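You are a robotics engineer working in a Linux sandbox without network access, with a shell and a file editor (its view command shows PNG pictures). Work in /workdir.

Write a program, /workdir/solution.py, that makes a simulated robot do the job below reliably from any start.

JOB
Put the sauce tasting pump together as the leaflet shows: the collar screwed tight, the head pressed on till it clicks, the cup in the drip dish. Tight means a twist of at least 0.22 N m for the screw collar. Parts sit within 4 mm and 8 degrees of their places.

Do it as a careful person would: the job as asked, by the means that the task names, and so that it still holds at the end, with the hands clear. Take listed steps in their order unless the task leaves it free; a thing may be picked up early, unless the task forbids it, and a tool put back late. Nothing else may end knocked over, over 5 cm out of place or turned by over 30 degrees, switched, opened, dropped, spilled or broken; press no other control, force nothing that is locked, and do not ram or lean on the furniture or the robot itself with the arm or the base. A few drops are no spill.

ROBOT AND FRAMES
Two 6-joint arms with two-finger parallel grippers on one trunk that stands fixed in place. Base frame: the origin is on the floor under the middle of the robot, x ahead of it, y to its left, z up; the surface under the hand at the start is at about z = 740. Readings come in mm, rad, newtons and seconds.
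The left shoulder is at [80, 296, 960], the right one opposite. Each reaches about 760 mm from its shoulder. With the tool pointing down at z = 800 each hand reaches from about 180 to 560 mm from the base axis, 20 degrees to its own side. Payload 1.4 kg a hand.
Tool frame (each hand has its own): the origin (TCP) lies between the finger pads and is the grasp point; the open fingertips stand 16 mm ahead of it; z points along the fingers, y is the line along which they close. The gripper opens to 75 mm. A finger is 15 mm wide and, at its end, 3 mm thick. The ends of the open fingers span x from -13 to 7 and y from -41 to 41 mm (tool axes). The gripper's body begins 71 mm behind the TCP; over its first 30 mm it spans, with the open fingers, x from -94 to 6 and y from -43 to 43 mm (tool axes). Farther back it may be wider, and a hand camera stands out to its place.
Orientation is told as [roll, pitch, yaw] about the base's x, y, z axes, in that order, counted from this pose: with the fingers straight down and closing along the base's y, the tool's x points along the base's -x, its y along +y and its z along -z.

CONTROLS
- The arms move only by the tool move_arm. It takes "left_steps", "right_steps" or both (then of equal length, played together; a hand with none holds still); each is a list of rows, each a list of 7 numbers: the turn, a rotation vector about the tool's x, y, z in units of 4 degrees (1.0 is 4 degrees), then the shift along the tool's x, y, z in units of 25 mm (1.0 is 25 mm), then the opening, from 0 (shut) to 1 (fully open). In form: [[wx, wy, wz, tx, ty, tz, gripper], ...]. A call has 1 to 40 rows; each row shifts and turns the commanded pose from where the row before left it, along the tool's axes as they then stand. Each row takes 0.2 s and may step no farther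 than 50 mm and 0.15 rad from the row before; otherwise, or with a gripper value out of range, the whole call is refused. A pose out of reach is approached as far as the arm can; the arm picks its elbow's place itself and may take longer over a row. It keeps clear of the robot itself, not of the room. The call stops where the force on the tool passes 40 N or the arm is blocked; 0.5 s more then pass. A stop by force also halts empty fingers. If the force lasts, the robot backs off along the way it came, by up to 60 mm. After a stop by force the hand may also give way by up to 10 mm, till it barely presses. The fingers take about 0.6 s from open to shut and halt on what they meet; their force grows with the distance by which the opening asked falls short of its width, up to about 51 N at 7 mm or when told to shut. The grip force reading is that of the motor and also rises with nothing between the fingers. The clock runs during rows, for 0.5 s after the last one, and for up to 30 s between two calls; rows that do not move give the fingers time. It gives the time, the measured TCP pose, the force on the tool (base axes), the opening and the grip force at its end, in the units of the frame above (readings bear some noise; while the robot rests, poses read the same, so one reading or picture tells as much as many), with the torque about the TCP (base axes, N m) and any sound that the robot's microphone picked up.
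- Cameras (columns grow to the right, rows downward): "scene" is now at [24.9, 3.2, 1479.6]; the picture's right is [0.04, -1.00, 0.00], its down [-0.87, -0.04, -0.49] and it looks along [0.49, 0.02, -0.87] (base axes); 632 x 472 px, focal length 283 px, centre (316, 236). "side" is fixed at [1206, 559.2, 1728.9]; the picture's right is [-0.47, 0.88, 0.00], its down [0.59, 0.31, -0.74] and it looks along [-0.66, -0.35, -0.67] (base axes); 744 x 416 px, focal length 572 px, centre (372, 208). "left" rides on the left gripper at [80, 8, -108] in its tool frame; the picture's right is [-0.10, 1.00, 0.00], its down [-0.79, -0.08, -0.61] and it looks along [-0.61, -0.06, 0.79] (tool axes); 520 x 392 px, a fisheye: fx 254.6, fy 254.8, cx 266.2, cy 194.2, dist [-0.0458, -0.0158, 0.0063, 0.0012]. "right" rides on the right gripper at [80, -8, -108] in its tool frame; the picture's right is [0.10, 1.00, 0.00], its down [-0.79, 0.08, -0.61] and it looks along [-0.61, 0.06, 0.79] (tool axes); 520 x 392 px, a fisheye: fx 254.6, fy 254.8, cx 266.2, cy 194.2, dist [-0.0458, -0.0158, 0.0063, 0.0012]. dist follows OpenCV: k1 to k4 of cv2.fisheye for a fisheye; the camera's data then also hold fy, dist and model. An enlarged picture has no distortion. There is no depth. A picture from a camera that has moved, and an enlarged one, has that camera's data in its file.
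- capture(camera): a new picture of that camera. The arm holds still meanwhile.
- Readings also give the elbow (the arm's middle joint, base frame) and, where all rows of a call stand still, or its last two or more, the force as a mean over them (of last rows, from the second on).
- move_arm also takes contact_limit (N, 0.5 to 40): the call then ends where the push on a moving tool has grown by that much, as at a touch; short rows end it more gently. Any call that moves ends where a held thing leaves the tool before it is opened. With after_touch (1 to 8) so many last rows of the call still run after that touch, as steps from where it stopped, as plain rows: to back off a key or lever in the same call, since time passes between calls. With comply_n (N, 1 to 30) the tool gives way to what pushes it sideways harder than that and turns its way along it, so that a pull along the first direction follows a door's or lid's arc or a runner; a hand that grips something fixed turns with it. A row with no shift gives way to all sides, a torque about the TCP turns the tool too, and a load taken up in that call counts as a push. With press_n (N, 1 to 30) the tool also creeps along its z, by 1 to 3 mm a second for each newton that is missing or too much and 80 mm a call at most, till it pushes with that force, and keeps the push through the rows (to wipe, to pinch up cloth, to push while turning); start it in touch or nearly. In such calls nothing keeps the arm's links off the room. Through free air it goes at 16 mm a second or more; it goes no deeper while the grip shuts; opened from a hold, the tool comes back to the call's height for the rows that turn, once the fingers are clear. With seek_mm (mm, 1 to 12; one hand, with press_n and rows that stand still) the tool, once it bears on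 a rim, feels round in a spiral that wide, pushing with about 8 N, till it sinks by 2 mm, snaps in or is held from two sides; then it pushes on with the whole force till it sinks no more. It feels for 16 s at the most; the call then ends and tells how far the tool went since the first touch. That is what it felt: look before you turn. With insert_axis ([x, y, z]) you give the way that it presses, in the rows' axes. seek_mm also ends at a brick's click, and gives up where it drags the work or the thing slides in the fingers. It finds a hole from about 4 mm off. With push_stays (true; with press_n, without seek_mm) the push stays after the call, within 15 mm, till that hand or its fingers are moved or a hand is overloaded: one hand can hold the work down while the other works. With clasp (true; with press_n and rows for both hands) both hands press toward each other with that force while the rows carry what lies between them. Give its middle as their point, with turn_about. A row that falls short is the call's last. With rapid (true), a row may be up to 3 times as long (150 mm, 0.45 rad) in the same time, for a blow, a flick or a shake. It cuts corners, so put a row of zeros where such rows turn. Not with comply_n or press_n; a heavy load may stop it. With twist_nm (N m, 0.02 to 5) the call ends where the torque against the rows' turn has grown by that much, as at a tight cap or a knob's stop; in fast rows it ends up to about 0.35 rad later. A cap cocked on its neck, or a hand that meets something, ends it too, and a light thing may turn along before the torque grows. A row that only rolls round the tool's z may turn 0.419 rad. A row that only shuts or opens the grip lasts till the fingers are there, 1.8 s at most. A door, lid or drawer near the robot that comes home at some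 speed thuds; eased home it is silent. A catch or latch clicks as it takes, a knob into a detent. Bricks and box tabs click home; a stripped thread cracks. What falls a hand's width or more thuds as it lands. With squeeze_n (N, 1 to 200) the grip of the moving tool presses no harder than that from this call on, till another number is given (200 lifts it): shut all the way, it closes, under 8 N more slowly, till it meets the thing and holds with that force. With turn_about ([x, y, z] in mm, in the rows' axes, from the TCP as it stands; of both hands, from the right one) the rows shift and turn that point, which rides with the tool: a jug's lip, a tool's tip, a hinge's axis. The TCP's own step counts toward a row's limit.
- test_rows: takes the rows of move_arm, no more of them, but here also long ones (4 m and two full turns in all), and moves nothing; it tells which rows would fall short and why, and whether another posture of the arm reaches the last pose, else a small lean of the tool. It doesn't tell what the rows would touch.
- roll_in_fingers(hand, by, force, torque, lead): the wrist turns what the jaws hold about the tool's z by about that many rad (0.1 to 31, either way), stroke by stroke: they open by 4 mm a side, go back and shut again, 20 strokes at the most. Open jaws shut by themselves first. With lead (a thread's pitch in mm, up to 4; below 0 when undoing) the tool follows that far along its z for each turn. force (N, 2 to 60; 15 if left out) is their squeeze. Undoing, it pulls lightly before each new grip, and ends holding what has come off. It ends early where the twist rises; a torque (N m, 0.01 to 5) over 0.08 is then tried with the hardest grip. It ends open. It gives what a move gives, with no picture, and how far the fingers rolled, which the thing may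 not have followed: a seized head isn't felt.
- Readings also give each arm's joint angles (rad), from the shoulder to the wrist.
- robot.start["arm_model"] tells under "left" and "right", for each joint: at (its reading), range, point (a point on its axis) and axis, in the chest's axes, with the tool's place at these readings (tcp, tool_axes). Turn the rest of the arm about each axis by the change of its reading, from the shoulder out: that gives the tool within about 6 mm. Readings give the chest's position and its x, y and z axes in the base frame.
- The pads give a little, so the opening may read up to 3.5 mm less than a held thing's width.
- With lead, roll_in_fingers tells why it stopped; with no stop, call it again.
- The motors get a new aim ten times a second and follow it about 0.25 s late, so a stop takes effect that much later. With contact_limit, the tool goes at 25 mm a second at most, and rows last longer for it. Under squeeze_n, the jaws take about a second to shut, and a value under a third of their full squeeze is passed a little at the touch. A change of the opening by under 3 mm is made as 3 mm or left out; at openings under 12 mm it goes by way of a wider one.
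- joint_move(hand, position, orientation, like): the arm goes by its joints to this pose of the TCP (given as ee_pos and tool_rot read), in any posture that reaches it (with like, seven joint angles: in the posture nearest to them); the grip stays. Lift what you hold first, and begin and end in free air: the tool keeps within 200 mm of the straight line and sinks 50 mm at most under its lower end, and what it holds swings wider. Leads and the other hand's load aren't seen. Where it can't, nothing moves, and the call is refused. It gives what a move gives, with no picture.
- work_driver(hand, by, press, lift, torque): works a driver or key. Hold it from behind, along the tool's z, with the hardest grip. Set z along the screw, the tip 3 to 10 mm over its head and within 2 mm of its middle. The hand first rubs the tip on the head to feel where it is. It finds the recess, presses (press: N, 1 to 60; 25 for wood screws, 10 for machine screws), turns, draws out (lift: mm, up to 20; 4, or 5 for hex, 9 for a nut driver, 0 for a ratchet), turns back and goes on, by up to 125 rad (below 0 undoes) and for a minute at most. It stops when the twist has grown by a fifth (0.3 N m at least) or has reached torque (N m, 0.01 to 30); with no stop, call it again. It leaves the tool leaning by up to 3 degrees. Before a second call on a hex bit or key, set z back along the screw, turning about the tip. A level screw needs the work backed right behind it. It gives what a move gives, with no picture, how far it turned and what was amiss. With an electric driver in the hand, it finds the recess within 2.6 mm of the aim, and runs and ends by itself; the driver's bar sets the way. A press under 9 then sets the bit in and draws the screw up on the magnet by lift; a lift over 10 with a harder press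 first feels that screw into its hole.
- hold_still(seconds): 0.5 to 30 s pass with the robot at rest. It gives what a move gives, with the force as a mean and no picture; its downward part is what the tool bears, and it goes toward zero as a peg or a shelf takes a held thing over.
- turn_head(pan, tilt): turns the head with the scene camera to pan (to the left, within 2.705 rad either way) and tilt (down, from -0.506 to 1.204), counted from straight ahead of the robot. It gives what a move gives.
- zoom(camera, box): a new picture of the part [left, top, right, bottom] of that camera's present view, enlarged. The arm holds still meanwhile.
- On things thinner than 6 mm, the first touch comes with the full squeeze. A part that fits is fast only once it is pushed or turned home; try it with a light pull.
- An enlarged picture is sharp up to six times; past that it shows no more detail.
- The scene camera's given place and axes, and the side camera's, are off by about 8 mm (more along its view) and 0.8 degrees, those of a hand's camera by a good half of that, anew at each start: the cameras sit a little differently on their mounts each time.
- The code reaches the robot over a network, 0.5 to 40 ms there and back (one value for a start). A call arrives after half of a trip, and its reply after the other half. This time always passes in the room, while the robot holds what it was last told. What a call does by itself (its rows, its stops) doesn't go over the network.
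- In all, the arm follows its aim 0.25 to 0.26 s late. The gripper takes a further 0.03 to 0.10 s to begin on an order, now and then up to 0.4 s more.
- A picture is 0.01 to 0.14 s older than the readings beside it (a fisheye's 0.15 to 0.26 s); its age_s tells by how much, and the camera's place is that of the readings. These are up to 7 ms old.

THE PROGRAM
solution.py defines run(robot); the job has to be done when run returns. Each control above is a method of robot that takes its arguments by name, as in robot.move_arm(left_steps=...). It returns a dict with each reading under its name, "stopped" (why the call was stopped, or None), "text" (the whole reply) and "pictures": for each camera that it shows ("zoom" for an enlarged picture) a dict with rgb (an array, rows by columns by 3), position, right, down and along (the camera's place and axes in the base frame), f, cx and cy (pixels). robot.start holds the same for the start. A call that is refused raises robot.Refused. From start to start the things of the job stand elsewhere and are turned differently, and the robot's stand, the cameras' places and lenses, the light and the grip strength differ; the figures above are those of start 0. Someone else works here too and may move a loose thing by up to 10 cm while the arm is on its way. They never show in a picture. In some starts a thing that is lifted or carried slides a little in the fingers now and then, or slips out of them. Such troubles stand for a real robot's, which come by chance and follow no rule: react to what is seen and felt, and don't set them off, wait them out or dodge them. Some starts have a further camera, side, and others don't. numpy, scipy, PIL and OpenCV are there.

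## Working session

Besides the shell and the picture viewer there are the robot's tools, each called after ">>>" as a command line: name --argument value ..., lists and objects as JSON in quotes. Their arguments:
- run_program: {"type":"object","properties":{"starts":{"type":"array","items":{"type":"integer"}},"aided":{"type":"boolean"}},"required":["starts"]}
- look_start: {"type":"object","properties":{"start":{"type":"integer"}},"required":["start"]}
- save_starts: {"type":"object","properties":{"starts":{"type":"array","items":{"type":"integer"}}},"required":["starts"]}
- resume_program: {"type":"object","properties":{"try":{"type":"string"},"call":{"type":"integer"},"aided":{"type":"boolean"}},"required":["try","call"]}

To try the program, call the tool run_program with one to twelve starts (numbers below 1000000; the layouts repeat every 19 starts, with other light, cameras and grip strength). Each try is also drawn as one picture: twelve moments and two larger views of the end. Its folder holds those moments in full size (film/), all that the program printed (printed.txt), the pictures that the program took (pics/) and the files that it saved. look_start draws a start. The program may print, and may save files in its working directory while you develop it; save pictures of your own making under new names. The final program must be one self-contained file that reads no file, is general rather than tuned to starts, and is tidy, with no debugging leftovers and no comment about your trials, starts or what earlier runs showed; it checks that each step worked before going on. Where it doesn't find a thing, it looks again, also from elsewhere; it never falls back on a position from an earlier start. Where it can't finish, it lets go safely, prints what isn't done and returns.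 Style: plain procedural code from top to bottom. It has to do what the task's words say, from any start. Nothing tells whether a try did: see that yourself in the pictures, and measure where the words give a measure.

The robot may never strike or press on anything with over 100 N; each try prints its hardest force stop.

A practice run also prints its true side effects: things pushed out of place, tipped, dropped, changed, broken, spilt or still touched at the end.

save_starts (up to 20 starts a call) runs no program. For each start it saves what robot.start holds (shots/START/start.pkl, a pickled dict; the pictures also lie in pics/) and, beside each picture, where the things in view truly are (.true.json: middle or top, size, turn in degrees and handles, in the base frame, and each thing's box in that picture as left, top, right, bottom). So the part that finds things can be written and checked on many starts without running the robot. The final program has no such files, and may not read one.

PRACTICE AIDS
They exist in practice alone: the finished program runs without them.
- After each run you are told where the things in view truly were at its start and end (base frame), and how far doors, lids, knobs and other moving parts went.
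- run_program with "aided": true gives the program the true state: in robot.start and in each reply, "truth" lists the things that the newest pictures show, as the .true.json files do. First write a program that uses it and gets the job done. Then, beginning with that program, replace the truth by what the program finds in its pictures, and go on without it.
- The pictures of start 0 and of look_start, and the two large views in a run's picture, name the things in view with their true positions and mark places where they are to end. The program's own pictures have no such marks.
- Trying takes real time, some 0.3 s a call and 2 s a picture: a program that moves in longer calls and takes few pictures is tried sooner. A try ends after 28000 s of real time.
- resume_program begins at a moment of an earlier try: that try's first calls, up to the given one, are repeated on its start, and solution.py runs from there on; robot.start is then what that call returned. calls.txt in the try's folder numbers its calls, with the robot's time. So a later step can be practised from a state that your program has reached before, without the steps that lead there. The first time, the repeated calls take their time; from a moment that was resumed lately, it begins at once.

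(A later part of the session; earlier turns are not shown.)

```bash
cd /workdir; cat src/g_look.py src/h_find.py
```

```text
# ---------------------------------------------------------------- looking

def good_fit(name):
    """The share of a thing's edges that must match for it to count as seen."""
    return {"spring": 0.33, "ball": 0.37, "jar": 0.38, "cup": 0.36, "dish": 0.36, "stand": 0.5}.get(name, 0.42)


def photograph(camera, point, radius):
    """An enlarged view of the ball with this radius about a point."""
    lens = state.lenses[camera]
    if camera != "scene":
        command("hold_still", seconds=0.5)
    local = spot(inv(camera_now(camera)), *point)
    if camera == "scene":
        middle, half = lens["f"] * local[:2] / local[2], lens["f"] * radius / local[2] * np.array([4 / 3, 1])
    else:
        angle = np.arctan2(norm(local[:2]), local[2])
        bent = angle * (1 + np.polyval([*lens["dist"][::-1], 0], angle ** 2))
        middle, half = lens["f"] * bent * unit(local[:2]), np.full(2, lens["f"] * radius / norm(local))
    size = np.array(lens["rgb"].shape[1::-1])
    half = np.minimum(half * max(1, size[0] / 12 / half[0]), size / 2)
    middle = np.clip(middle + [lens["cx"], lens["cy"]], half, size - half)
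    box = np.round(np.r_[middle - half, middle + half]).astype(int).tolist()
    view = make_view(state.robot.zoom(camera=camera, box=box)["pictures"]["zoom"], camera_now(camera))
    view.camera = camera
    return view


def place_blockers(view):
    view.blockers = {name: (SHAPES[name], apparent(view, name)) for name in state.known if name in SHAPES}
    for hand in SIDE:
        shape = finger_shapes(state.width[hand]) + HAND_SHAPE * (hand != view.camera)
        view.blockers[hand] = (shape, apparent(view, hand))


def recognise(view, name, allowance=None, strict=0.0, search=None):
    """Looks for a thing where it is believed to be, or within an allowance of that, and learns from it.

    A covariance to search within takes the place of the belief's own.
    Returns True if it is there, False if it is not, and None if too little of it would show.
    """
    place_blockers(view)
    T, H = expectation(view, name)
    extra = 0 if allowance is None else H[:, SLOTS[name]] @ allowance @ H[:, SLOTS[name]].T
    cov = (2 * H @ state.doubt @ H.T + extra if search is None else search) + spread(0.3, 0.3, 0.3, 0.3)
    fit = sight(view, name, T, cov)
    report(view, name, T, cov, fit)
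    if fit.quality < good_fit(name) + strict or surprise(T, cov, fit.T) > 30:
        return False if fit.share > 0.25 else None
    if allowance is not None:
        loosen(name, allowance)
    learn(view, fit, T, H)
    return True


def middle_of(name):
    return spot(pose_of(name), *MIDDLES[name])


def size_of(name):
    return norm(part_balls(name, EYE)[:, :3] - MIDDLES[name], axis=1).max() + 6


def nudge_allowance(name, across):
    """How a standing thing may have been shifted and turned since it was seen."""
    return spread(across / 7, across / 2, across, across / 7, middle_of(name) - spot(pose_of(name)))


def look_about(camera, point, but=None):
    """Takes a wide view of what stands round a point, which also tells the camera where it is."""
    view = photograph(camera, point, 130)
    for other in sorted(standing_things(), key=lambda other: -size_of(other)):
        if other not in (but, "leaflet", *state.fitted) and norm(middle_of(other) - point) < size_of(other) + 90:
            recognise(view, other, nudge_allowance(other, 1.0 if other in SEATS else 0.3), strict=0.08)
    view.T = camera_now(camera)
    return view


def viewpoints(hand, point, directions, distance, scatter, count=12000):
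    """Joint angles from which the hand's camera sees a point past its fingers, the best first."""
    looks = unit(directions[rng.integers(len(directions), size=count)] + rng.normal(0, scatter, (count, 3)))
    ranges, offsets = distance * (1 + np.abs(rng.normal(0, 2 * scatter, count))), rng.normal(0, 0.15, (2, count))
    cameras = axes(point - looks * ranges[:, None], rng.normal(size=(count, 3)), looks)
    q = solve_joints(hand, cameras @ spin("x", -0.4 - np.abs(offsets[0]) / 2) @ spin("y", offsets[1])
                     @ inv(camera_mount(hand)))
    cost = 3 * cdist(looks, directions).min(1) + ranges / distance + 0.15 * norm(q - joints_now(hand), axis=1)
    good = np.flatnonzero(joint_slack(hand, q) > 0.08)
    lines = point - looks[good, None] * (ranges[good, None] * np.linspace(0.25, 1, 16))[..., None]
    past_arm = gap_to_balls(lines, *arm_balls(OTHER[hand], joints_now(OTHER[hand]), HAND_BALLS)).min(1)
    good = good[np.minimum(distance_to(obstacles(), lines, np.zeros(16)), past_arm) > 12]
    return q[good[np.argsort(cost[good])[:400]]]


def look_from(hand, point, directions, distance, margin=30.0, coming=()):
    """Brings a hand's camera to where it looks at a point as nearly along one of these directions as it can.

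    It leaves room for the other arm's coming joint angles.
    """
    for scatter in (0.15, 0.3, 0.6):
        q = viewpoints(hand, point, unit(np.array(directions, float)), distance, scatter)
        for other_q in (None, *coming):
            q = q[clearance(hand, q, riding_balls(hand), obstacles(), other_q) > margin] if len(q) else q
        for _ in range(3):
            if len(q):
                with suppress(NoWay):
                    return travel(hand, q[0], margin)
                q = q[norm(q - q[0], axis=1) > 0.8]
    raise NoWay(f"the {hand} camera cannot get a view")


def calibrate(hand):
    """The hand looks at its own fingers, and at the stand from several sides."""
    count, s = 0, SIDE[hand]
    for x, y in ((0.3, -0.2), (0, 0.25), (0.7, -0.1), (0.1, -0.7), (0.6, -0.6)) * 2:
        look_from(hand, middle_of("stand"), [(x, s * y, -1)], 260 if count else 300, 30 if count else 55)
        if count < 2:
            set_fingers(hand, (75, 30)[count])
            recognise(photograph(hand, spot(tool_now(hand)), state.width[hand] / 2 + 24), hand)
            set_fingers(hand, 75)
        count += bool(recognise(photograph(hand, middle_of("stand"), 120 if count else 150), "stand"))
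        if count == 5:
            break
    travel(hand, PARKED)
    if count < 3:
        raise Trouble(f"the {hand} camera does not make out the stand")


# ---------------------------------------------------------------- finding things

# How a thing can rest, the usual ways first: its direction that points up, and the height of its middle.
RESTS = {
    "leaflet": [(0, 0, 1, 132)], "stand": [(0, 0, 1, 15)], "board": [(0, 0, 1, 8)],
    "head": [(0, 0, 1, 16), (-0.09, 0.95, 0.3, 12.3), (-0.09, -0.95, 0.3, 12.3), (0, 0, -1, 16)],
    "piston": [(0, 0, 1, 33), (1, 0, -0.09, 8.3)],
    "dish": [(0, 0, 1, 8), (0, 0, -1, 8)],
    "collar": [(0, 0, 1, 14), (0, 0, -1, 15), (1, 0, -0.73, 21.8)],
    "jar": [(0, 0, 1, 52), (1, 0, 0, 28), (0, 0, -1, 53)],
    "barrel": [(1, 0, 0.16, 13.5), (0, 0, -1, 56)],
    "cup": [(0, 0, 1, 18), (1, 0, 0.19, 18.7), (0, 0, -1, 18)],
    "spring": [(0, 0, 1, 18), (1, 0, 0, 9)],
    "ball": [(0, 0, 1, 6)],
}
# Ways of standing on an edge from which a part that was upside down tips over into a handier rest.
TIPPING = {"head": [(0, 1, -0.2, 21.3), (0, -1, -0.2, 21.3)], "cup": [(1, 0, -0.3, 26.4)], "collar": [(1, 0, 0.8, 28.8)],
           "dish": [(0, 1, 0.7, 25.1), (1, 0, 0.7, 28.1)]}
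COLOURS = {"head": "red", "piston": "blue", "board": "green", "dish": "dark", "collar": "dark", "barrel": "pale",
           "cup": "pale"}


def rest_poses(name, rest, step):
    """Poses of a thing that rests in this way over the base's origin, turned by steps of so many degrees."""
    T = shift(z=TABLE + rest[3]) @ inv(axes(MIDDLES[name], [1, 0, 0.01], rest[:3]))
    period = SEATS[name].turn if name in SEATS and abs(rest[2]) == 1 else 360
    return spin("z", np.arange(0, period if period > 15 else 1, step) * DEG) @ T


def rest_with(name, up, raised=0):
    """The rest of a part that has this direction up and touches the ground, or something so much higher."""
    balls = part_balls(name, shift(*-np.array(MIDDLES[name])))
    return *up, raised + (balls[:, 3] - balls[:, :3] @ up).max()


def any_rests(name):
    """Ways a part may lie on or against other things, some 18 degrees apart."""
    period = SEATS[name].turn
    return [rest_with(name, spot(spin("z", turn * DEG) @ spin("y", lean), z=1), 6) for lean in np.linspace(0, np.pi, 11)
            for turn in np.linspace(0, period, max(round(period * np.sin(lean) / 18), 1), endpoint=False)]


def colour_mask(view, name):
    """The pixels whose colour suits a thing."""
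    masks = colour_masks(view)
    if name in COLOURS:
        return masks[COLOURS[name]]
    return cv2.blur((masks["pale"] | masks["green"]).astype(np.float32), (41, 41)) > 0.3


def unexplained(view, skip=()):
    """The pixels that show neither the robot nor a known thing, though things may lie on flat and on skipped ones."""
    mask, boxes = np.ones(view.size[::-1], np.uint8), obstacles(skip, room=[])
    for hand in SIDE:
        centres, radii = arm_balls(hand, joints_now(hand), riding_balls(hand))
        boxes += [(shift(*centre), np.full(3, radius), radius) for centre, radius in zip(centres, radii)]
    for T, half, corner in boxes:
        points = carry(T, np.vstack([ring(z, *half[:2], corner, 0, 0)[::4] for z in (-half[2], half[2])]))
        depth = (points - spot(view.T)) @ view.T[:3, 2] - 20
        front, back = points[depth > 0, None], points[depth <= 0]
        cuts = front + (back - front) * (depth[depth > 0, None] / (depth[depth > 0, None] - depth[depth <= 0]))[..., None]
        if len(front) and hull_distance(T, half, corner, spot(view.T)) > 10:
            outline = cv2.convexHull(project(view, np.vstack([front[:, 0], *cuts])).astype(np.int32))
            cv2.polylines(mask, [outline], True, 0, 7)
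            if half[2] > 6 or half[:2].min() < 60:
                cv2.fillConvexPoly(mask, outline, 0)
    return mask


def ground_height(points):
    """How high the board or the stand's plate lifts what lies at these places."""
    height = 0 * points[..., 0]
    for name in {"board", "stand"} & set(state.known):
        T, half, _ = HULLS[name][0]
        height += 2 * half[2] * (np.abs(carry(inv(pose_of(name) @ T), points)[..., :2]) < half[:2] + 3).all(-1)
    return height


def ground_points(view, pixels, height):
    """Where the rays through these pixels are so high over the table."""
    rays = np.column_stack([(pixels - view.middle) / view.f, np.ones(len(pixels))]) @ view.T[:3, :3].T
    return spot(view.T) + rays * ((TABLE + height - view.T[2, 3]) / np.minimum(rays[:, 2], -0.05))[:, None]


def edge_scores(view, layers, name, T, offsets):
    """How well a thing at T matches the edge layers after each of these shifts."""
    central = shift(*offsets.mean(0)) @ T
    points, tangents = contour(SHAPES[name], spot(inv(central) @ view.T), size_of(name) / 6)
    chosen = np.unique(np.linspace(0, len(points) - 1, 70).astype(int))
    bins = direction_bins(pixels_and_normals(view, central, points[chosen], tangents[chosen])[1])
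    moves, score = (offsets @ view.T[:3, :3]).astype(np.float32), 0
    for point, k in zip(carry(inv(view.T) @ T, points[chosen]).astype(np.float32), bins):
        u, v = (((point[i] + moves[:, i]) * view.f / (point[2] + moves[:, 2]) + view.middle[i] + 0.5)
                .astype(int).clip(0, view.size[i] - 1) for i in (0, 1))
        score += layers[k, v, u]
    return score / len(bins)


def guesses(view, name, about=None):
    """For each way a thing may rest and be turned, the pose at which it matches the unexplained edges best.

    About a given point it may lie askew on anything, so there only the very edges of known things are left out.
    """
    askew = about is not None
    beneath = [other for other in standing_things() if askew and other != "leaflet"]
    free = unexplained(view, beneath)
    layers = view.layers * free
    for other in beneath:
        pixels, normals = pixels_and_normals(view, pose_of(other), *visible_edges(view, other, pose_of(other), 3)[:2])
        for (u, v), k in zip(pixels.astype(int), direction_bins(normals)):
            layers[np.arange(k - 2, k + 3) % BINS, v - 3:v + 5, u - 3:u + 5] = 0
    size = size_of(name) * view.f / norm(ground_points(view, view.size[None] / 2, 0) - spot(view.T))
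    layers = np.array([cv2.dilate(layer, np.ones((max(int(size / 18 * askew), 1) * 2 + 1,) * 2)) for layer in layers])
    busy = cv2.blur((layers.max(0) > 0.6).astype(np.float32), (int(1.5 * size),) * 2) > 0.08
    likely = cv2.dilate(colour_mask(view, name) * free, np.ones((7, 7))) & busy
    stride = 3 + askew
    pixels, out = stride * np.argwhere(likely[::stride, ::stride])[:, ::-1], []
    for rest in any_rests(name) if askew else RESTS[name]:
        middles = ground_points(view, pixels, rest[3] + ground_height(ground_points(view, pixels, rest[3] + 4)))
        if askew:
            middles = middles[norm((middles - about)[:, :2], axis=1) < 175]
        elif name in SEATS:
            middles = middles[(np.abs(carry(inv(pose_of("stand")), middles)[:, :2] - [25, -70]) < [265, 570]).all(1)]
        for T in rest_poses(name, rest, 18 if askew else 400 / size) if len(middles) else ():
            if name not in ("leaflet", "stand") or T[0, 0] > 0.7:
                offsets = middles - spot(T, *MIDDLES[name])
                u, v = project(view, middles).astype(int).clip(0, view.size - 1).T
                score = edge_scores(view, layers, name, T, offsets) - clutter(view, name, shift(*middles.mean(0)))[v, u]
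                out.append(Record(score=score.max(), view=view, rest=rest, T=shift(*offsets[score.argmax()]) @ T))
    return out


def rest_allowance(name, T, across):
    """How far off a thing at rest may be; near the board it may lie partly on it."""
    uneven = name in SEATS and np.ptp(ground_height(spot(T, *MIDDLES[name]) + (size_of(name) + 9) * RADIAL)) > 0
    lean = 5 if uneven and name in ("barrel", "head") else 0.3 if abs(T[2, 2]) > 0.999 else 2
    turn = min(400 / size_of(name), 5)
    return spread(lean, turn, across, 4 if uneven else 0.4, T[:3, :3] @ MIDDLES[name])


def colour_share(view, name, T):
    u, v = project(view, part_balls(name, T)[:, :3]).astype(int).clip(0, view.size - 1).T
    return colour_mask(view, name)[v, u].mean()


def merit(view, name, fit):
    """A fit's quality, less if little of the thing shows or its colour is wrong."""
    return fit.quality * min(fit.share + 0.3, 1) * min(colour_share(view, name, fit.T) + 0.4, 1)


def locate(name, views):
    """Looks for a thing all over these views, makes sure of it in a close-up and adds it to what is known."""
    fits, tested = [], []
    for view in views:
        view.T = camera_now(view.camera)
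        place_blockers(view)
    ranked = sorted((g for view in views for g in guesses(view, name)), key=lambda g: -g.score)
    for guess in [g for rest in RESTS[name] for g in [g for g in ranked if g.rest == rest][:5]]:
        range_doubt = along((0.006 if "stand" in state.known else 0.025) * (spot(guess.T) - spot(guess.view.T)))
        guess.doubt = rest_allowance(name, guess.T, 3) + spread(0.7, 0, 0, 2) + range_doubt
        fit = sight(guess.view, name, guess.T, guess.doubt)
        guess.merit = merit(guess.view, name, fit)
        if guess.merit > good_fit(name) + 0.08:
            fits.append(guess)
    for guess in sorted(fits, key=lambda g: 0.13 * (g.rest != RESTS[name][0]) - g.merit
                        + 0.25 * state.mistaken.count((name, g.rest))):
        if all(norm(spot(guess.T) - place) > 10 for place in tested):
            tested.append(spot(guess.T))
            assume(name, guess.T, rest_allowance(name, guess.T, 10))
            note("located", name, guess.merit, guess.view.camera, middle_of(name), guess.T[2, :3])
            view = photograph(guess.view.camera, middle_of(name), size_of(name) + 20)
            if recognise(view, name, strict=0.08, search=guess.doubt + spread(0.5, 0.5, 2, 1)):
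                state.finder[name], state.rest[name] = guess.view.camera, guess.rest
                return
            forget(name)


def end_over_end(name, T):
    return T @ shift(z=2 * MIDDLES[name][2]) @ spin("x", np.pi)


def askew_poses(view, name, about):
    """The few poses, of all that a part can have about a point, that fit a view best."""
    place_blockers(view)
    ranked, fits = sorted(guesses(view, name, about), key=lambda g: -g.score), []
    while ranked and len(fits) < 30:
        T = ranked[0].T
        ranked = [g for g in ranked if norm(motion_between(T, g.T) * [60, 60, 60, 1, 1, 1]) > 28]
        doubt = spread(7, 7, 3, 3, T[:3, :3] @ MIDDLES[name]) + along(12 * unit(spot(T) - spot(view.T)))
        fits.append(sight(view, name, T, doubt))
    poses = [fit.T for fit in sorted(fits, key=lambda fit: -merit(view, name, fit))[:6]]
    return poses + [end_over_end(name, T) for T in poses[:2]]


def agreement(views, name, T, first):
    """How well the views agree on a part that the first one shows at T, and the pose that they make of it."""
    out, depth = Record(T=T, total=0, explained=0), 16
    for view in sorted(views, key=lambda view: view is first):
        doubt = spread(3, 3, 2.5, 2.5, T[:3, :3] @ MIDDLES[name]) + along(depth * unit(spot(T) - spot(first.T)))
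        fit = sight(view, name, out.T, doubt)
        gain = fit.quality * min(colour_share(view, name, fit.T) + 0.6, 1) - good_fit(name) - 0.05
        out.total += gain * min(fit.share / 0.5, 1)
        out.explained += gain * fit.length
        if gain > 0 and fit.share > 0.3:
            out.T, depth = fit.T, 2
    return out


def search_round(name, point):
    """Looks for a part in any pose at all about a point, from the head and from both hands."""
    views, poses = [], []
    for camera in ("scene", *SIDE):
        with suppress(NoWay):
            if camera in SIDE:
                look_from(camera, point, [(0.3, -0.7 * SIDE[camera], -1)], 270, 50)
            views.append(look_about(camera, point))
            poses += [(T, views[-1]) for T in askew_poses(views[-1], name, point)]
    best = max((agreement(views, name, *pose) for pose in [*poses, (seat_of(name), views[0])]), key=lambda a: a.explained)
    note("search round", name, best.total, len(views), spot(best.T, *MIDDLES[name]), best.T[2, :3])
    if best.total > 0.3:
        T = end_over_end(name, best.T) if name == "spring" and best.T[2, 2] < 0 else best.T
        assume(name, T, spread(4, 4, 4, 4, T[:3, :3] @ MIDDLES[name]))
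        state.finder[name] = state.rest[name] = None
        for view in views[1:]:
            recognise(view, name)
    park()
    if name in state.known:
        recognise(photograph("scene", middle_of(name), size_of(name) + 20), name)
    return name in state.known


def missing_parts():
    return [name for name in RESTS if name in SEATS and name not in state.known]


def table_spots():
    return [spot(pose_of("stand"), x, y) for x in (-160, 60) for y in (-130, 130, -400, 400)]


def search_from_head():
    if missing_parts():
        views = [photograph("scene", point, 150) for point in table_spots()]
        for name in missing_parts():
            locate(name, views)


def search_from_hands(wanted):
    """The hands' cameras go over the table till all parts are found, and more closely for the one wanted now."""
    for distance, slant in ((300, -0.3), (260, 0.4)):
        for point in table_spots():
            hand = "left" if point[1] > pose_of("stand")[1, 3] else "right"
            if wanted in missing_parts() or (missing_parts() and slant < 0):
                with suppress(NoWay):
                    look_from(hand, point, [(slant, 0, -1)], distance, 50)
                    view = photograph(hand, point, 0.55 * distance)
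                    for name in missing_parts():
                        locate(name, [view])
                    travel(hand, PARKED)


def maybe_askew(name):
    """Whether a part has fallen, or has been sought in vain as if it lay flat."""
    return name != "ball" and (name in state.fallen or state.tries > 2)


def check_table(wanted):
    """Looks whether the loose parts still lie where they were, and finds those that do not."""
    park()
    views = [photograph("scene", spot(pose_of("stand"), -30, y), 230) for y in (-250, 250)]
    for name in SEATS:
        if name in state.known and name not in state.fitted and state.finder[name] == "scene":
            view, allowance = views[int(middle_of(name)[1] > pose_of("stand")[1, 3])], nudge_allowance(name, 1.5)
            if not recognise(view, name, allowance, strict=0.12):
                if recognise(photograph("scene", middle_of(name), size_of(name) + 20), name, allowance) is False:
                    note("gone", name)
                    forget(name)
    was_over_seat = over_seat(wanted)
    if maybe_askew(wanted):
        forget(wanted)
        for point in state.last_seen.get(wanted, []) + table_spots() * (state.tries % 4 == 3):
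            if search_round(wanted, point):
                break
    search_from_head()
    search_from_hands(wanted)
    if wanted not in state.known:
        if not was_over_seat:
            raise Trouble(f"the {wanted} is nowhere to be seen")
        assume(wanted, seat_of(wanted), spread(3, 3, 3, 5))


def turn_head(pan, tilt):
    command("turn_head", pan=pan, tilt=tilt)
    picture = state.robot.capture(camera="scene")["pictures"]["scene"]
    T = axes(picture["position"], picture["right"], picture["along"])
    assume("scene", T, spread(0.6, 0.6, 5, 5) + along(18 * T[:3, 2]))
    if "stand" in state.known:
        recognise(photograph("scene", middle_of("stand"), 160), "stand")


def survey():
    """Finds the stand, the leaflet, the board and the parts, and learns the errors of both arms."""
    park()
    for pan, tilt in ((0, 1.05), (0.3, 0.95), (-0.3, 1.15)):
        turn_head(pan, tilt)
        for name, point in (("stand", (420, 0, TABLE)), ("leaflet", (600, 220, 870)), ("board", (370, 240, TABLE))):
            for radius in (270, 400):
                if name not in state.known:
                    locate(name, [photograph("scene", np.array(point), radius)])
        if {"stand", "leaflet", "board"} <= set(state.known):
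            break
    if "stand" not in state.known:
        raise Trouble("the stand is nowhere to be seen")
    if pan:
        turn_head(0, 1.05)
    search_from_head()
    for hand in SIDE:
        calibrate(hand)
```

```bash
cd /workdir; cat src/e_clear.py src/j_screw.py src/y_dev.py src/y_drop.py src/y_all.py; cat /tmp/pl.sh; cat cmp.sh sum.sh
```

```text
# ---------------------------------------------------------------- keeping clear

HAND_BALLS = np.array(
    [(x, y, -74, 14) for x in np.linspace(-82, -5, 5) for y in (-32, -11, 11, 32)] + [(-80, 0, -93, 19)]
    + [(-44, 0, z, 31) for z in (-100, -120, -140)] + [(x, 0, -119, 10) for x in range(-5, 70, 14)]
    + [(85, y, -118, 20) for y in (-8, 8)], float)
LINK_BALLS = [np.array(balls, float) for balls in (
    [(0, 0, 180, 55), (0, 0, 264, 60)],
    [(60, 0, 55, 55), (120, 0, 60, 48), (180, 0, 60, 48), (245, 0, 60, 50)],
    [(74, 0, 0, 42), (74, 0, 50, 42), (74, 0, 70, 42), (37, 0, 25, 42)])]
HAND_SHAPE = [block((-94, 6), (-43, 43), (-88, -57)), solid([(-170, 30), (-88, 30)], at=shift(-44)),
              block((70, 104), (-22, 22), (-134, -100)), block((-20, 70), (-10, 10), (-125, -113))]
TRUNK = hulls([block((-300, 158), (-435, 435), (795, 862)), solid([(860, 45), (1560, 45)]),
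               *(solid([(860, 55), (990, 55)], at=shift(60, y)) for y in (300, -300))])
# What the robot keeps its arms out of, going by their readings.
KEEP_OUT = hulls([block((-300, 168), (-470, 470), (785, 864)),
                  *(solid([(860, 75), (1005, 75)], at=shift(60, y)) for y in (300, -300))])
# The fittings behind the work and the wall beside it, in the stand's frame.
ROOM = hulls([block((290, 900), (-900, 700), (0, 350)), block((-900, 900), (-900, -680), (0, 900))])


def hand_balls(opening):
    """Balls (x, y, z, radius) that fill the gripper, in the tool frame."""
    rows = []
    for z, count in ((14.3, 3), (9, 3), (3, 3), (-4, 4), (-12, 4), (-22, 4), (-34, 4), (-46, 4), (-59, 5)):
        edge, radius = np.interp(z, FINGER[:, 0], FINGER[:, 1]), np.interp(z, FINGER[:, 0], FINGER[:, 2]) / 2
        places = np.linspace(edge + radius, FINGER_BACK + 1 - radius, count)
        rows += [(x, side * (opening / 2 + radius), z, radius) for x in places for side in (1, -1)]
    return np.vstack([rows, HAND_BALLS])


def part_balls(name, T):
    """Balls that fill a part at T."""
    rows = []
    for pose, half, corner in HULLS[name]:
        radius = norm(half[:2] - corner) + corner
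        heights = np.linspace(-half[2], half[2], int(2 * half[2] / max(radius, 6)) + 2) * 0.8
        if radius < 15:
            rows += [(*spot(T @ pose, z=z), radius) for z in heights]
        else:
            rims = [ring(z, *(half[:2] - 4), max(corner - 4, 0), 0, 0)[::6] for z in heights]
            rows += [(*point, 5) for point in carry(T @ pose, np.vstack(rims))]
    return np.array(rows)


def arm_balls(hand, q, balls):
    """Centres and radii of the balls that fill an arm, with these balls riding on its tool."""
    frames = links(hand, q)
    centres = [carry(T, b[:, :3]) for T, b in zip((*frames[:3], frames[-1]), (*LINK_BALLS, balls))]
    return np.concatenate(centres, -2), np.concatenate([b[:, 3] for b in (*LINK_BALLS, balls)])


def riding_balls(hand):
    """The gripper's balls as it stands, and those of what it holds."""
    held = [part_balls(name, state.known[name]) for name, holder in state.held.items() if holder == hand]
    return np.vstack([hand_balls(state.width[hand]), *held])


def obstacles(skip=(), moved=None, room=ROOM):
    """Hulls of the robot's trunk, the room and the known things, some skipped or taken as moved."""
    known = {**standing_things(), **(moved or {})}
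    placed = [(T, HULLS[name]) for name, T in known.items() if name not in skip]
    placed += [(known["stand"], room)] if "stand" in known else []
    return TRUNK + [(T @ pose, half, corner) for T, boxes in placed for pose, half, corner in boxes]


def distance_to(boxes, centres, radii, horizon=60.0):
    """The least distance between each set of balls and these hulls, counted up to the horizon."""
    least = np.full(centres.shape[:-2], horizon)
    flat, each = centres.reshape(-1, 3), np.broadcast_to(radii, centres.shape[:-1]).ravel()
    for T, half, corner in boxes:
        extent = np.abs(T[:3, :3]) @ half + horizon
        near = np.flatnonzero(np.abs(flat[:, 2] - T[2, 3]) < extent[2] + each)
        near = near[(np.abs(flat[near, :2] - T[:2, 3]) < extent[:2] + each[near, None]).all(1)]
        np.minimum.at(least.reshape(-1), near // len(radii), hull_distance(T, half, corner, flat[near]) - each[near])
    return least


def gap_to_balls(points, centres, radii):
    """Each point's distance from the nearest of these balls."""
    flat = points.reshape(-1, 3)
    batches = np.array_split(flat, len(flat) // 4000 + 1)
    return np.concatenate([(cdist(batch, centres) - radii).min(1) for batch in batches]).reshape(points.shape[:-1])


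def clearance(hand, q, balls, boxes, other_q=None):
    """How far the arm stays from the table, these hulls and the other arm, for each set of joint angles."""
    centres, radii = arm_balls(hand, q, balls)
    least = np.minimum(distance_to(boxes, centres, radii), (centres[..., 2] - radii).min(-1) - TABLE)
    least = np.minimum(least, distance_to(KEEP_OUT, *arm_balls(hand, q - joint_error(hand, q), balls)))
    other = OTHER[hand]
    theirs, sizes = arm_balls(other, joints_now(other) if other_q is None else other_q, riding_balls(other))
    return np.minimum(least, (gap_to_balls(centres, theirs[sizes > 4], sizes[sizes > 4]) - radii).min(-1) - 10)


# ---------------------------------------------------------------- screwing the collar down

SCREWED_DOWN = 93.7
TIGHT = 0.42
WRIST_STIFFNESS = 0.17


def best_stroke():
    """A hand and its poses about the collar, a degree apart, for the longest easy clockwise stroke."""
    best, collar = Record(score=-np.inf), shift(*spot(pose_of("collar")))
    for hand in SIDE:
        for tilt in np.arange(-45, 60, 7.5):
            grasps = spin("z", -np.arange(360) * DEG) @ shift(z=9) @ spin("y", tilt * DEG) @ DOWN @ shift(4, 0, -8)
            easy = awkwardness(hand, collar @ grasps[::5], (-4, 20), 72, obstacles()) < 0.8
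            runs = [np.cumprod(np.roll(easy, -k)).sum() for k in range(len(easy))]
            length = min(5 * max(runs) - 5, 180)
            if length > 30 and length - 1.5 * abs(tilt) > best.score:
                grasps = np.roll(grasps, -5 * np.argmax(runs), 0)[:length + 1]
                best = Record(score=length - 1.5 * abs(tilt), hand=hand, grasps=grasps)
    if best.score == -np.inf:
        raise Trouble("no hand can turn the collar")
    return best.hand, best.grasps


def follow(hand, tools):
    play(hand, links(hand, as_read(hand, solve_joints(hand, tools)))[-1])


def twist(hand):
    """The clockwise twist on the tool in N m, by the torque reading and by the give of the wrist."""
    return np.array([state.reply[hand + "_wrist_torque"][2], -WRIST_STIFFNESS * lag(hand)[2] / DEG])


def thread_left():
    return spot(pose_of("collar"))[2] - seat_of("jar")[2, 3] - SCREWED_DOWN


def turn_stroke(hand, tools, idle):
    """Turns the held collar through these poses. Returns True once the twist is TIGHT over that of idle turning."""
    done, step = 0, 5
    while done < len(tools) - 1:
        ahead = np.arange(done, min(done + step, len(tools) - 1), 6) + 6
        ahead = np.minimum(ahead, min(done + step, len(tools) - 1))
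        follow(hand, tools[ahead])
        done, extra = ahead[-1], twist(hand) - np.median(idle, 0)
        TRACE.append(f"{done}:{extra[0]:.2f}/{extra[1]:.2f}")
        if extra.mean() > TIGHT and extra.min() > 0.8 * TIGHT:
            return True
        if state.width[hand] < 48.5:
            raise Trouble("the fingers slid off the collar")
        if extra.mean() < 0.12:
            idle.append(twist(hand))
        step = 2 if extra.mean() > 0.12 else 30 if thread_left() > 3 else 6
    return False


def screw_collar():
    """Turns the collar down stroke by stroke till it is tight."""
    hand, grasps = best_stroke()
    idle = [np.full(2, 0.08)]
    travel(OTHER[hand], PARKED)
    set_fingers(hand, 75)
    travel(hand, solve_joints(hand, shift(*spot(pose_of("collar"), z=20)) @ grasps[0]), 15)
    for _ in range(1600 // len(grasps)):
        reach(hand, shift(*spot(pose_of("collar"))) @ grasps[0], 1.5)
        view = photograph(hand, spot(pose_of("collar")), 60)
        recognise(view, "jar", spread(0.2, 1, 0.5, 0.05))
        if not (recognise(view, "collar", spread(0.3, 0.1, 0.7, 1.2)) or recognise(view, "collar", spread(3, 0.1, 3, 3))):
            raise Trouble("the collar is not on the jar")
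        tools = shift(*spot(pose_of("collar"))) @ grasps
        reach(hand, tools[0])
        set_fingers(hand, 0, 40)
        TRACE.clear()
        tight = turn_stroke(hand, shift(z=-3) @ tools, idle)
        note("left", thread_left(), " ".join(TRACE[-12:]))
        relax(hand)
        set_fingers(hand, 75)
        if tight:
            withdraw(hand, 50)
            for name in ("jar", "barrel", "piston", "collar"):
                loosen(name, nudge_allowance(name, 1.5))
            if not inspect("collar", "piston") or thread_left() > 3:
                raise Trouble("the collar binds before it is down")
            note("thread left", thread_left())
            return
        follow(hand, tools[::-6])
    raise Trouble("the collar does not get tight")


real_run, real_insist, ALL = run, insist, list(STEPS)
DEPTH=[0]
def insist(step,*arguments):
    if DEPTH[0]: out("    nested",step.__name__,arguments); print("    nested",step.__name__,arguments); return real_insist(step,*arguments)
    k=[i for i,s in enumerate(ALL) if s[1] is step and tuple(s[2:])==arguments and i>=state.at][0]; state.at=k+1
    mark(f"{k} {ALL[k][0]}")
    DEPTH[0]=1
    try: real_insist(step,*arguments)
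    finally:
        DEPTH[0]=0
        if k==0 and "stand" in state.known: against_truth()
        elif arguments: out("    truth",{n:(t["centre"],t["tilt"],t["yaw"]) for n,t in state.robot.truth.items() if n in(arguments[0],SEATS[arguments[0]].on)})
        save()
def run(robot):
    global begin
    robot=Spy(robot); t0=time.time(); state.at=0
    if robot.start["t"]>0:
        state.at=first=int(resume(robot).split()[0]); state.at=first; STEPS[:first]=[]; begin=lambda robot:None
    try: real_run(robot)
    except Exception: print("CRASH",traceback.format_exc()[-400:])
    mark("99 end"); save(); print("calls",robot.calls,"pics",len(LOG),"real",round(time.time()-t0),"cpu",round(time.process_time()))
real_hover=hover; DROPS={}; R=np.random.default_rng()
def hover(name,goals,entry):
    if DROPS.get(name,0)<=0: return real_hover(name,goals,entry)
    DROPS[name]-=1
    hand=state.held[name]; goal=easiest_goal(name,goals,entry)
    q=solve_joints(hand, shift(z=entry+HOVER+12)@goal@inv(state.known[name]))
    travel(OTHER[hand],PARKED)
    way=route(hand,q); k=R.integers(len(way))
    for s in way[:k]: sweep(hand,s)
    start,end=solve_joints(hand,state.aim[hand]),as_read(hand,way[k])
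    poses=links(hand,np.linspace(start,end,21))[-1]
    pace=np.abs([norm(motion_between(A,B).reshape(2,3),axis=1) for A,B in zip(poses,poses[1:])]).max(0)
    count=int(20*max(pace[0]/0.13,pace[1]/38))+3
    aims=links(hand,start+eased(count)[:,None]*(end-start))[-1][:min(R.integers(2,count+1),40)]
    poses=np.array([state.aim[hand],*aims]); steps=inv(poses[:-1])@poses[1:]
    g=np.full(len(steps),state.grip[hand]); g[-2:]=min((state.hold.width+14)/75,1)
    rows=np.column_stack([Rotation.from_matrix(steps[:,:3,:3]).as_rotvec()/(4*DEG),steps[:,:3,3]/25,g])
    command("move_arm",**{hand+"_steps":rows.tolist()}); state.aim[hand]=reading(hand); state.grip[hand]=g[-1]
    print("    drop",name,np.round(middle_of(name)),round(pose_of(name)[2,2],1),"call",state.robot.calls)
    set_fingers(hand,0,10); state.robot.hold_still(seconds=1); command("hold_still",seconds=1)
    t=[t for t in state.robot.r.capture(camera="scene").get("truth",[]) if NAMES.get(t["name"])==name]; state.robot.calls+=1
    print("      ->",t and (t[0]["centre"],t[0]["tilt"]))
    state.tries=0
    raise Trouble("dropped")
DROPS.update({n:int(R.random()<p) for n,p in dict(jar=.6,barrel=.8,spring=.7,piston=.9,collar=.9,head=.9).items()})
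(python /tmp/plan19.py 0 $* > /tmp/p0.txt & python /tmp/plan19.py 1 $* > /tmp/p1.txt; wait); cat /tmp/p0.txt /tmp/p1.txt | sort -n | python -c "
import sys,re
for l in sys.stdin:
    k,rest=l.split(' ',1); P=rest.split('|'); print(k,[p.strip() for p in P if 'VIA' in p or 'NONE' in p or float(re.search(r'\d\.\d\d',p).group())>1.0], l.split()[-1])"
# compact view of a step: cmp.sh run step [lines]
awk -v s="^== $2 " '$0~s{f=1;print;next} /^==/{f=0} f' runs/$1/out.txt | grep -vE "^  File|\^\^|#[0-9]+ s " | sed 's/  */ /g; s/\[ /[/g' | cut -c1-150 | head -${3:-40}
for d in "$@"; do echo "### $d"; grep -vE "^      #|^    off |located .* scene|  File|\^\^|goal cost|width|grasp off|fit: lag" runs/$d/out.txt | sed 's/  */ /g; s/\[ /[/g; s/ at call / @/' | awk '/^==/{printf "\n"} {printf "%s |",substr($0,1,170)}'; echo; done
```

```bash
cd /workdir; cat src/b_shapes.py; sh cmp.sh 049_start172 4 30; sh cmp.sh 049_start171 5 60
```

```text
def cup_shape(narrowing=1.0, at=EYE):
    """The thin cup, which turns oval in a grip."""
    outer, inner = ([(z, r * narrowing, r, r * narrowing) for z, r in rows]
                    for rows in (((0, 15.6), (34.5, 21.2), (34.51, 22.2), (36, 22.2)), ((1, 14.8), (36, 20.9))))
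    return [solid(outer, inner, at, soft=(2, 3, -2))]


COIL = np.linspace(0, 8, 129)
SHAPES = {
    "jar": [solid([(0, 28, 28, 8), (82.2, 28, 28, 8), (85.5, 21.25)], [(3, 18.55), (85.5, 18.55)],
                  soft=(1, 3, -1, -2), clear=True),
            solid([(85.5, 21.25), (105, 21.25)], [(85.5, 18.55), (105, 18.55)], soft=(-1,)),
            solid([(0, 26.6, 26.6, 9.8)])],
    "barrel": [solid([(0, 4), (46, 4), (52, 13.1), (97.9, 13.1), (97.91, 20.5), (100.5, 20.5), (100.51, 13.5), (112, 13.5)],
                     [(54, 11.4), (112, 11.4)], soft=(-1,))],
    "ball": [Record(kind="ball", radius=6.0, in_open=True)],
    "spring": [wire(np.stack([8.25 * np.cos(2 * np.pi * COIL), 8.25 * np.sin(2 * np.pi * COIL),
                              np.interp(COIL, [0, 1, 7, 8], [0.8, 2.5, 33.5, 35.2])], 1), 0.77)],
    "piston": [solid([(0, 10), (14.7, 10), (14.71, 5.45), (65.1, 5.45), (67, 4.5)], soft=(4,))],
    "collar": [solid([(0, 25.7), (15.9, 25.6), (15.91, 17.7), (29, 16)], [(26, 6.15), (29, 6.15)], soft=(-1,))],
    "head": [solid([(0, 10.5), (25.2, 10.5), (25.21, 18.5), (27, 19), (29.5, 19), (32, 17.5)], soft=(2, 4, 5)),
             wire([(12, 0, 18.4), (64, 0, 16.6), (67, 0, 16), (69.7, 0, 14.2), (71.4, 0, 11.6), (72, 0, 8.5), (72, 0, 2)], 4)],
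    "dish": [solid([(0, 28.7, 25, 2.5), (16, 30, 26, 4.3)], [(3.2, 26.5, 22.3, 1), (16, 27.9, 23.7, 3.5)])],
    "cup": cup_shape(),
    "stand": [solid([(z, 77.7, 75, 0.2, -33.2) for z in (0, 9.5)], soft=(1,)),
              solid([(9.5, 33.1, 33.1, 0.2), (39.8, 32.35, 32.35, 0.2)], [(9.5, 29.75, 29.75, 0.2), (39.8, 30.3, 30.3, 0.2)]),
              solid([(z, 29.65, 33.7, 0.2) for z in (9.5, 14.75)], [(z, 28, 32.05, 0.2) for z in (9.5, 14.75)], shift(-73.4)),
              solid([(0, 9.8, 29.4, 0.2)], at=shift(-32.8, 0, 24.25) @ spin("y", -90 * DEG))],
    "board": [solid([(0, 85, 115, 2.7), (8, 85, 115, 2.7)]), peg(45, 75, 11, 54, 4), peg(45, 0, 14, 14.5, 9.5),
              peg(45, -75, 5, 22), peg(-45, 75, 5, 22), peg(-45, 0, 7, 16, 3.2)],
    "leaflet": [solid([(z, 0.3, half, 0.2) for z in heights], at=spin("y", 29 * DEG), clear=True)
                for half, heights in ((210, (0, 305)), (202, (8, 96, 184, 272)), (101, (8, 272)), (0.3, (8, 272)))],
}
HULLS = {name: hulls(shape) for name, shape in SHAPES.items()}
HULLS["spring"] = hulls([solid([(0, 9), (36, 9)])])
HULLS["cup"] = hulls([solid([(0, 15.6), (19, 18.7), (34.5, 21.2), (36, 22.2)])])
HULLS["leaflet"] = hulls([solid([(z, 9, 218, 1) for z in (0, 313)], at=spin("y", 29 * DEG)),
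                          block((-12, 190), (-218, 218), (0, 14))])
HULLS["dish"] = hulls([block((-30, 30), (-26, 26), (0, 3.2))]
                      + [block((x - 1, x + 1), (-26, 26), (0, 16)) for x in (-29, 29)]
                      + [block((-30, 30), (y - 1, y + 1), (0, 16)) for y in (-25, 25)])
MIDDLES = {"jar": (0, 0, 52), "barrel": (0, 0, 56), "ball": (0, 0, 0), "spring": (0, 0, 18), "piston": (0, 0, 33),
           "collar": (0, 0, 14), "head": (28, 0, 16), "dish": (0, 0, 8), "cup": (0, 0, 18), "stand": (-30, 0, 15),
           "board": (0, 0, 8), "leaflet": (76, 0, 132)}
FINGER = np.array([(-58, -93, 25), (-43, -58, 20), (-30, -40.5, 15.3), (-11.5, -26, 7.6), (0, -19, 5.6), (8, -12.25, 4.2),
                   (13, -7.7, 3.3), (15.7, -5, 2.8)])
FINGER_BACK = 5.6


def finger_shapes(opening):
    """Both fingers in the tool frame; FINGER lists height, slanted edge and thickness."""
    return [solid([(z, (FINGER_BACK - x) / 2, thick / 2, 0.1, (FINGER_BACK + x) / 2, side * (opening + thick) / 2)
                   for z, x, thick in FINGER], soft=range(len(FINGER))) for side in (1, -1)]


== 4 the ball in the barrel at call 448 t 528
 plan left True 0.52 12 24.48
 #102 l board q0.83 sh0.29 s1 d[0.2 0.1 0.3][-1.9 -0.9 -0.5]
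 #102 l head q0.82 sh1.00 s0 d[0.1 0. 0.1][-0.5 0.8 -0.1]
 #103 l ball q0.45 sh1.00 s0 d[-0. 0.1 0.1][-1.1 1. -0.1]
 #104 l ball q0.54 sh1.00 s0 d[-0.5 0.2 0.6][-0.2 0. -0. ]
 #105 l ball q0.55 sh1.00 s0 d[0.1 -0.4 -0. ][-0.5 0.2 0. ]
 take: missing 0.46 lag [-1.17 -0.28 -0.78]
 #106 l ball q0.55 sh1.00 s0 d[-0. -0.3 0.1][0.3 -0. -0. ]
 width 10.5 force 23.4
 grasp off [0.72 -0.11 -0.51 0.21 -2.92 0.01]
 #107 l ball q0.85 sh0.68 s0 d[0.8 -0.3 0. ][0.2 0.7 -0.5]
 goal cost 0.38
 #108 l ball q0.82 sh0.68 s0 d[-0.1 -0.1 0. ][-0.2 0.3 0.1]
 goal cost 0.39
 #110 l barrel q0.76 sh0.70 s2 d[-0.3 -0.2 -0. ][1.3 -2.7 3.4]
 #110 r barrel q0.81 sh0.66 s0 d[0.1 -0.1 -0. ][-0.3 -0.4 0.1]
 #110 l ball q0.83 sh0.64 s0 d[0. 0. -0.][-0. 0. -0.1]
 #110 r ball q0.00 sh0.00 s0 d[0. 0. 0.][0. 0. 0.]
 off [-0.25 -0.29 -0.46 0.58 -1.92 -0.35]
 #112 l barrel q0.65 sh0.64 s0 d[-0.1 0. -0.1][-0.2 -1. 0.8]
 #112 r barrel q0.68 sh0.62 s0 d[0. -0.1 -0. ][0.1 -0.3 0.2]
 #112 l ball q0.78 sh0.67 s0 d[-0. -0. -0.][-0.1 0.1 0.3]
 #112 r ball q0.00 sh0.00 s0 d[0. 0. 0.][0. 0. 0.]
 off [-0.35 -0.06 -0.15 0.2 -1.68 4.13]
 #114 l barrel q0.68 sh0.62 s0 d[-0.1 0.1 0. ][0.3 -0.1 0.6]
 #114 r barrel q0.68 sh0.62 s0 d[0. -0. -0.][-0.1 -0.3 0.2]
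 #114 l ball q0.87 sh0.70 s0 d[0. 0. -0.][0. -0.1 -0.1]
 #114 r ball q0.00 sh0.00 s0 d[0. 0. 0.][0. 0. 0.]
 off [-0.25 -0.24 0.23 1.19 -0.65 2.13]
== 5 the spring in the barrel at call 572 t 688
 plan left True 0.25 18 15.84
 #126 l board q0.49 sh0.49 s1 d[-0.2 0.2 0.1][-1.2 -0.6 -0.1]
 #127 l spring q0.48 sh1.00 s1 d[-0.1 0.7 -0.1][-2.7 -0.6 -1.1]
 #128 l spring q0.44 sh1.00 s1 d[0.2 0.1 2.4][-2.1 0. -0.7]
 #129 l spring q0.42 sh1.00 s0 d[-0.1 0.1 -0. ][-0.7 0.5 -0.5]
 take: missing -2.0 lag [-0.15 0.19 0.18]
 #130 l spring q0.43 sh1.00 s1 d[-0.1 -0.2 -0.7][-0.1 1. -0.5]
 width 17.6 force 13.3
 grasp off [0.05 -0.07 0.46 0.12 0.96 -0.26]
 #131 l spring q0.49 sh0.98 s0 d[-0.4 0.1 -0.4][0.1 0.1 -0.2]
 goal cost 0.19
 !! 632 move_arm None ['heard: thud']
 TROUBLE dropped
 #132 l barrel q0.87 sh1.00 s1 d[-0.2 0.2 -0. ][0. -1.1 1.5]
 #132 l spring q0.26 sh0.94 s4 d[-2.2 -3.4 -2.1][-0.4 -2.5 -0.1]
 #133 r barrel q0.83 sh1.00 s2 d[0. -0.2 0.1][0.4 2.5 2.9]
 #133 r spring q0.30 sh0.90 s2 d[-1.5 -0.9 -5. ][-0.8 -2.8 -0.9]
 #134 l barrel q0.85 sh1.00 s0 d[-0.1 0.1 -0. ][-0.2 -0.5 0.2]
 #134 l spring q0.29 sh1.00 s3 d[2.2 -2.5 7.3][0.8 0.5 -1.5]
 #135 r barrel q0.90 sh1.00 s3 d[0.3 -0.2 0.2][0.7 2.6 2.9]
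 #135 r spring q0.28 sh0.90 s2 d[-0.5 1. -0. ][-0.9 -2.7 -0.4]
 #139 l stand q0.82 sh0.82 s6 d[-0.5 -0. 0.2][-0.8 -2.5 -1.3]
 #140 r stand q0.78 sh0.77 s1 d[0.1 0.1 -0. ][-1.6 1.2 -1.2]
 search round spring 0.57 3 [347.35 41.34 750.85] [1. -0.02 -0. ]
 #140 l spring q0.52 sh0.84 s0 d[-0.3 0.2 3.1][-0.6 -1. 1.2]
 #140 r spring q0.45 sh0.68 s0 d[0.4 -0.2 -0.2][0.5 0.1 -0. ]
 plan right True 1.09 18 4.0
 #142 r stand q0.81 sh0.82 s5 d[0.4 -0.2 0.5][1.7 3.6 1.7]
 #142 r dish q0.77 sh1.00 s0 d[-0.2 0.2 0.1][-0.6 -0.3 0.5]
 #143 r spring q0.44 sh1.00 s1 d[-0. -0.6 -1. ][2.3 0.7 0.9]
 #144 r spring q0.44 sh1.00 s0 d[0.2 1.3 -0.3][0.9 -0.1 0.4]
 #145 r spring q0.40 sh1.00 s1 d[0.1 1.2 0.3][-0.8 1.3 0.8]
 take: missing 0.32 lag [1.5 -0.59 -1.07]
 #146 r spring q0.39 sh1.00 s1 d[-0.5 -0.5 0. ][-0.3 -0.1 0.9]
 width 20.0 force 9.0
 grasp off [0.34 0.11 0.17 -0.07 -0.53 -0.25]
 #147 r spring q0.53 sh0.99 s2 d[-0.2 -0.3 -0.3][1.1 -1.8 0.5]
 goal cost 0.38
 #148 r spring q0.45 sh0.99 s0 d[-0.2 -0.4 -0.4][-0. -0. -0.]
 goal cost 0.34
 TROUBLE the right hand met something
 #149 r spring q0.46 sh0.99 s0 d[-0. -0.1 -0.4][-0.3 0.1 -0.1]
 goal cost 0.32
 #150 r spring q0.44 sh0.99 s0 d[-0.3 0.2 -0.6][0.1 -0.1 -0. ]
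 goal cost 0.36
 #152 r barrel q0.67 sh0.36 s2 d[0.1 0.2 0. ][-0.9 1. -2.3]
 #152 l barrel q0.49 sh0.64 s1 d[-0.1 0. -0.1][-1.6 -0.4 -0.4]
 #152 r spring q0.52 sh0.99 s0 d[-0.1 0.3 0. ][0.7 0.1 0.7]
 #152 l spring q0.33 sh0.44 s0 d[-0. -0.1 -0. ][0.4 0.1 0.1]
 off [-0.02 -0.12 0.28 -1.79 0.65 -3.53]
 TROUBLE the right hand met something
 #153 r spring q0.47 sh0.99 s0 d[0.1 -0.2 -0.8][-0.4 -0.1 -0.5]
 goal cost inf
 goal cost inf
 TROUBLE the spring cannot be put down
 #154 r spring q0.45 sh0.99 s1 d[-0.7 1.2 -0.5][-0.8 0. -0.9]
 goal cost 0.59
 #155 r spring q0.47 sh0.99 s0 d[-0.1 -0.2 -0.7][-0.8 -0.1 -0.5]
 goal cost 0.52
```

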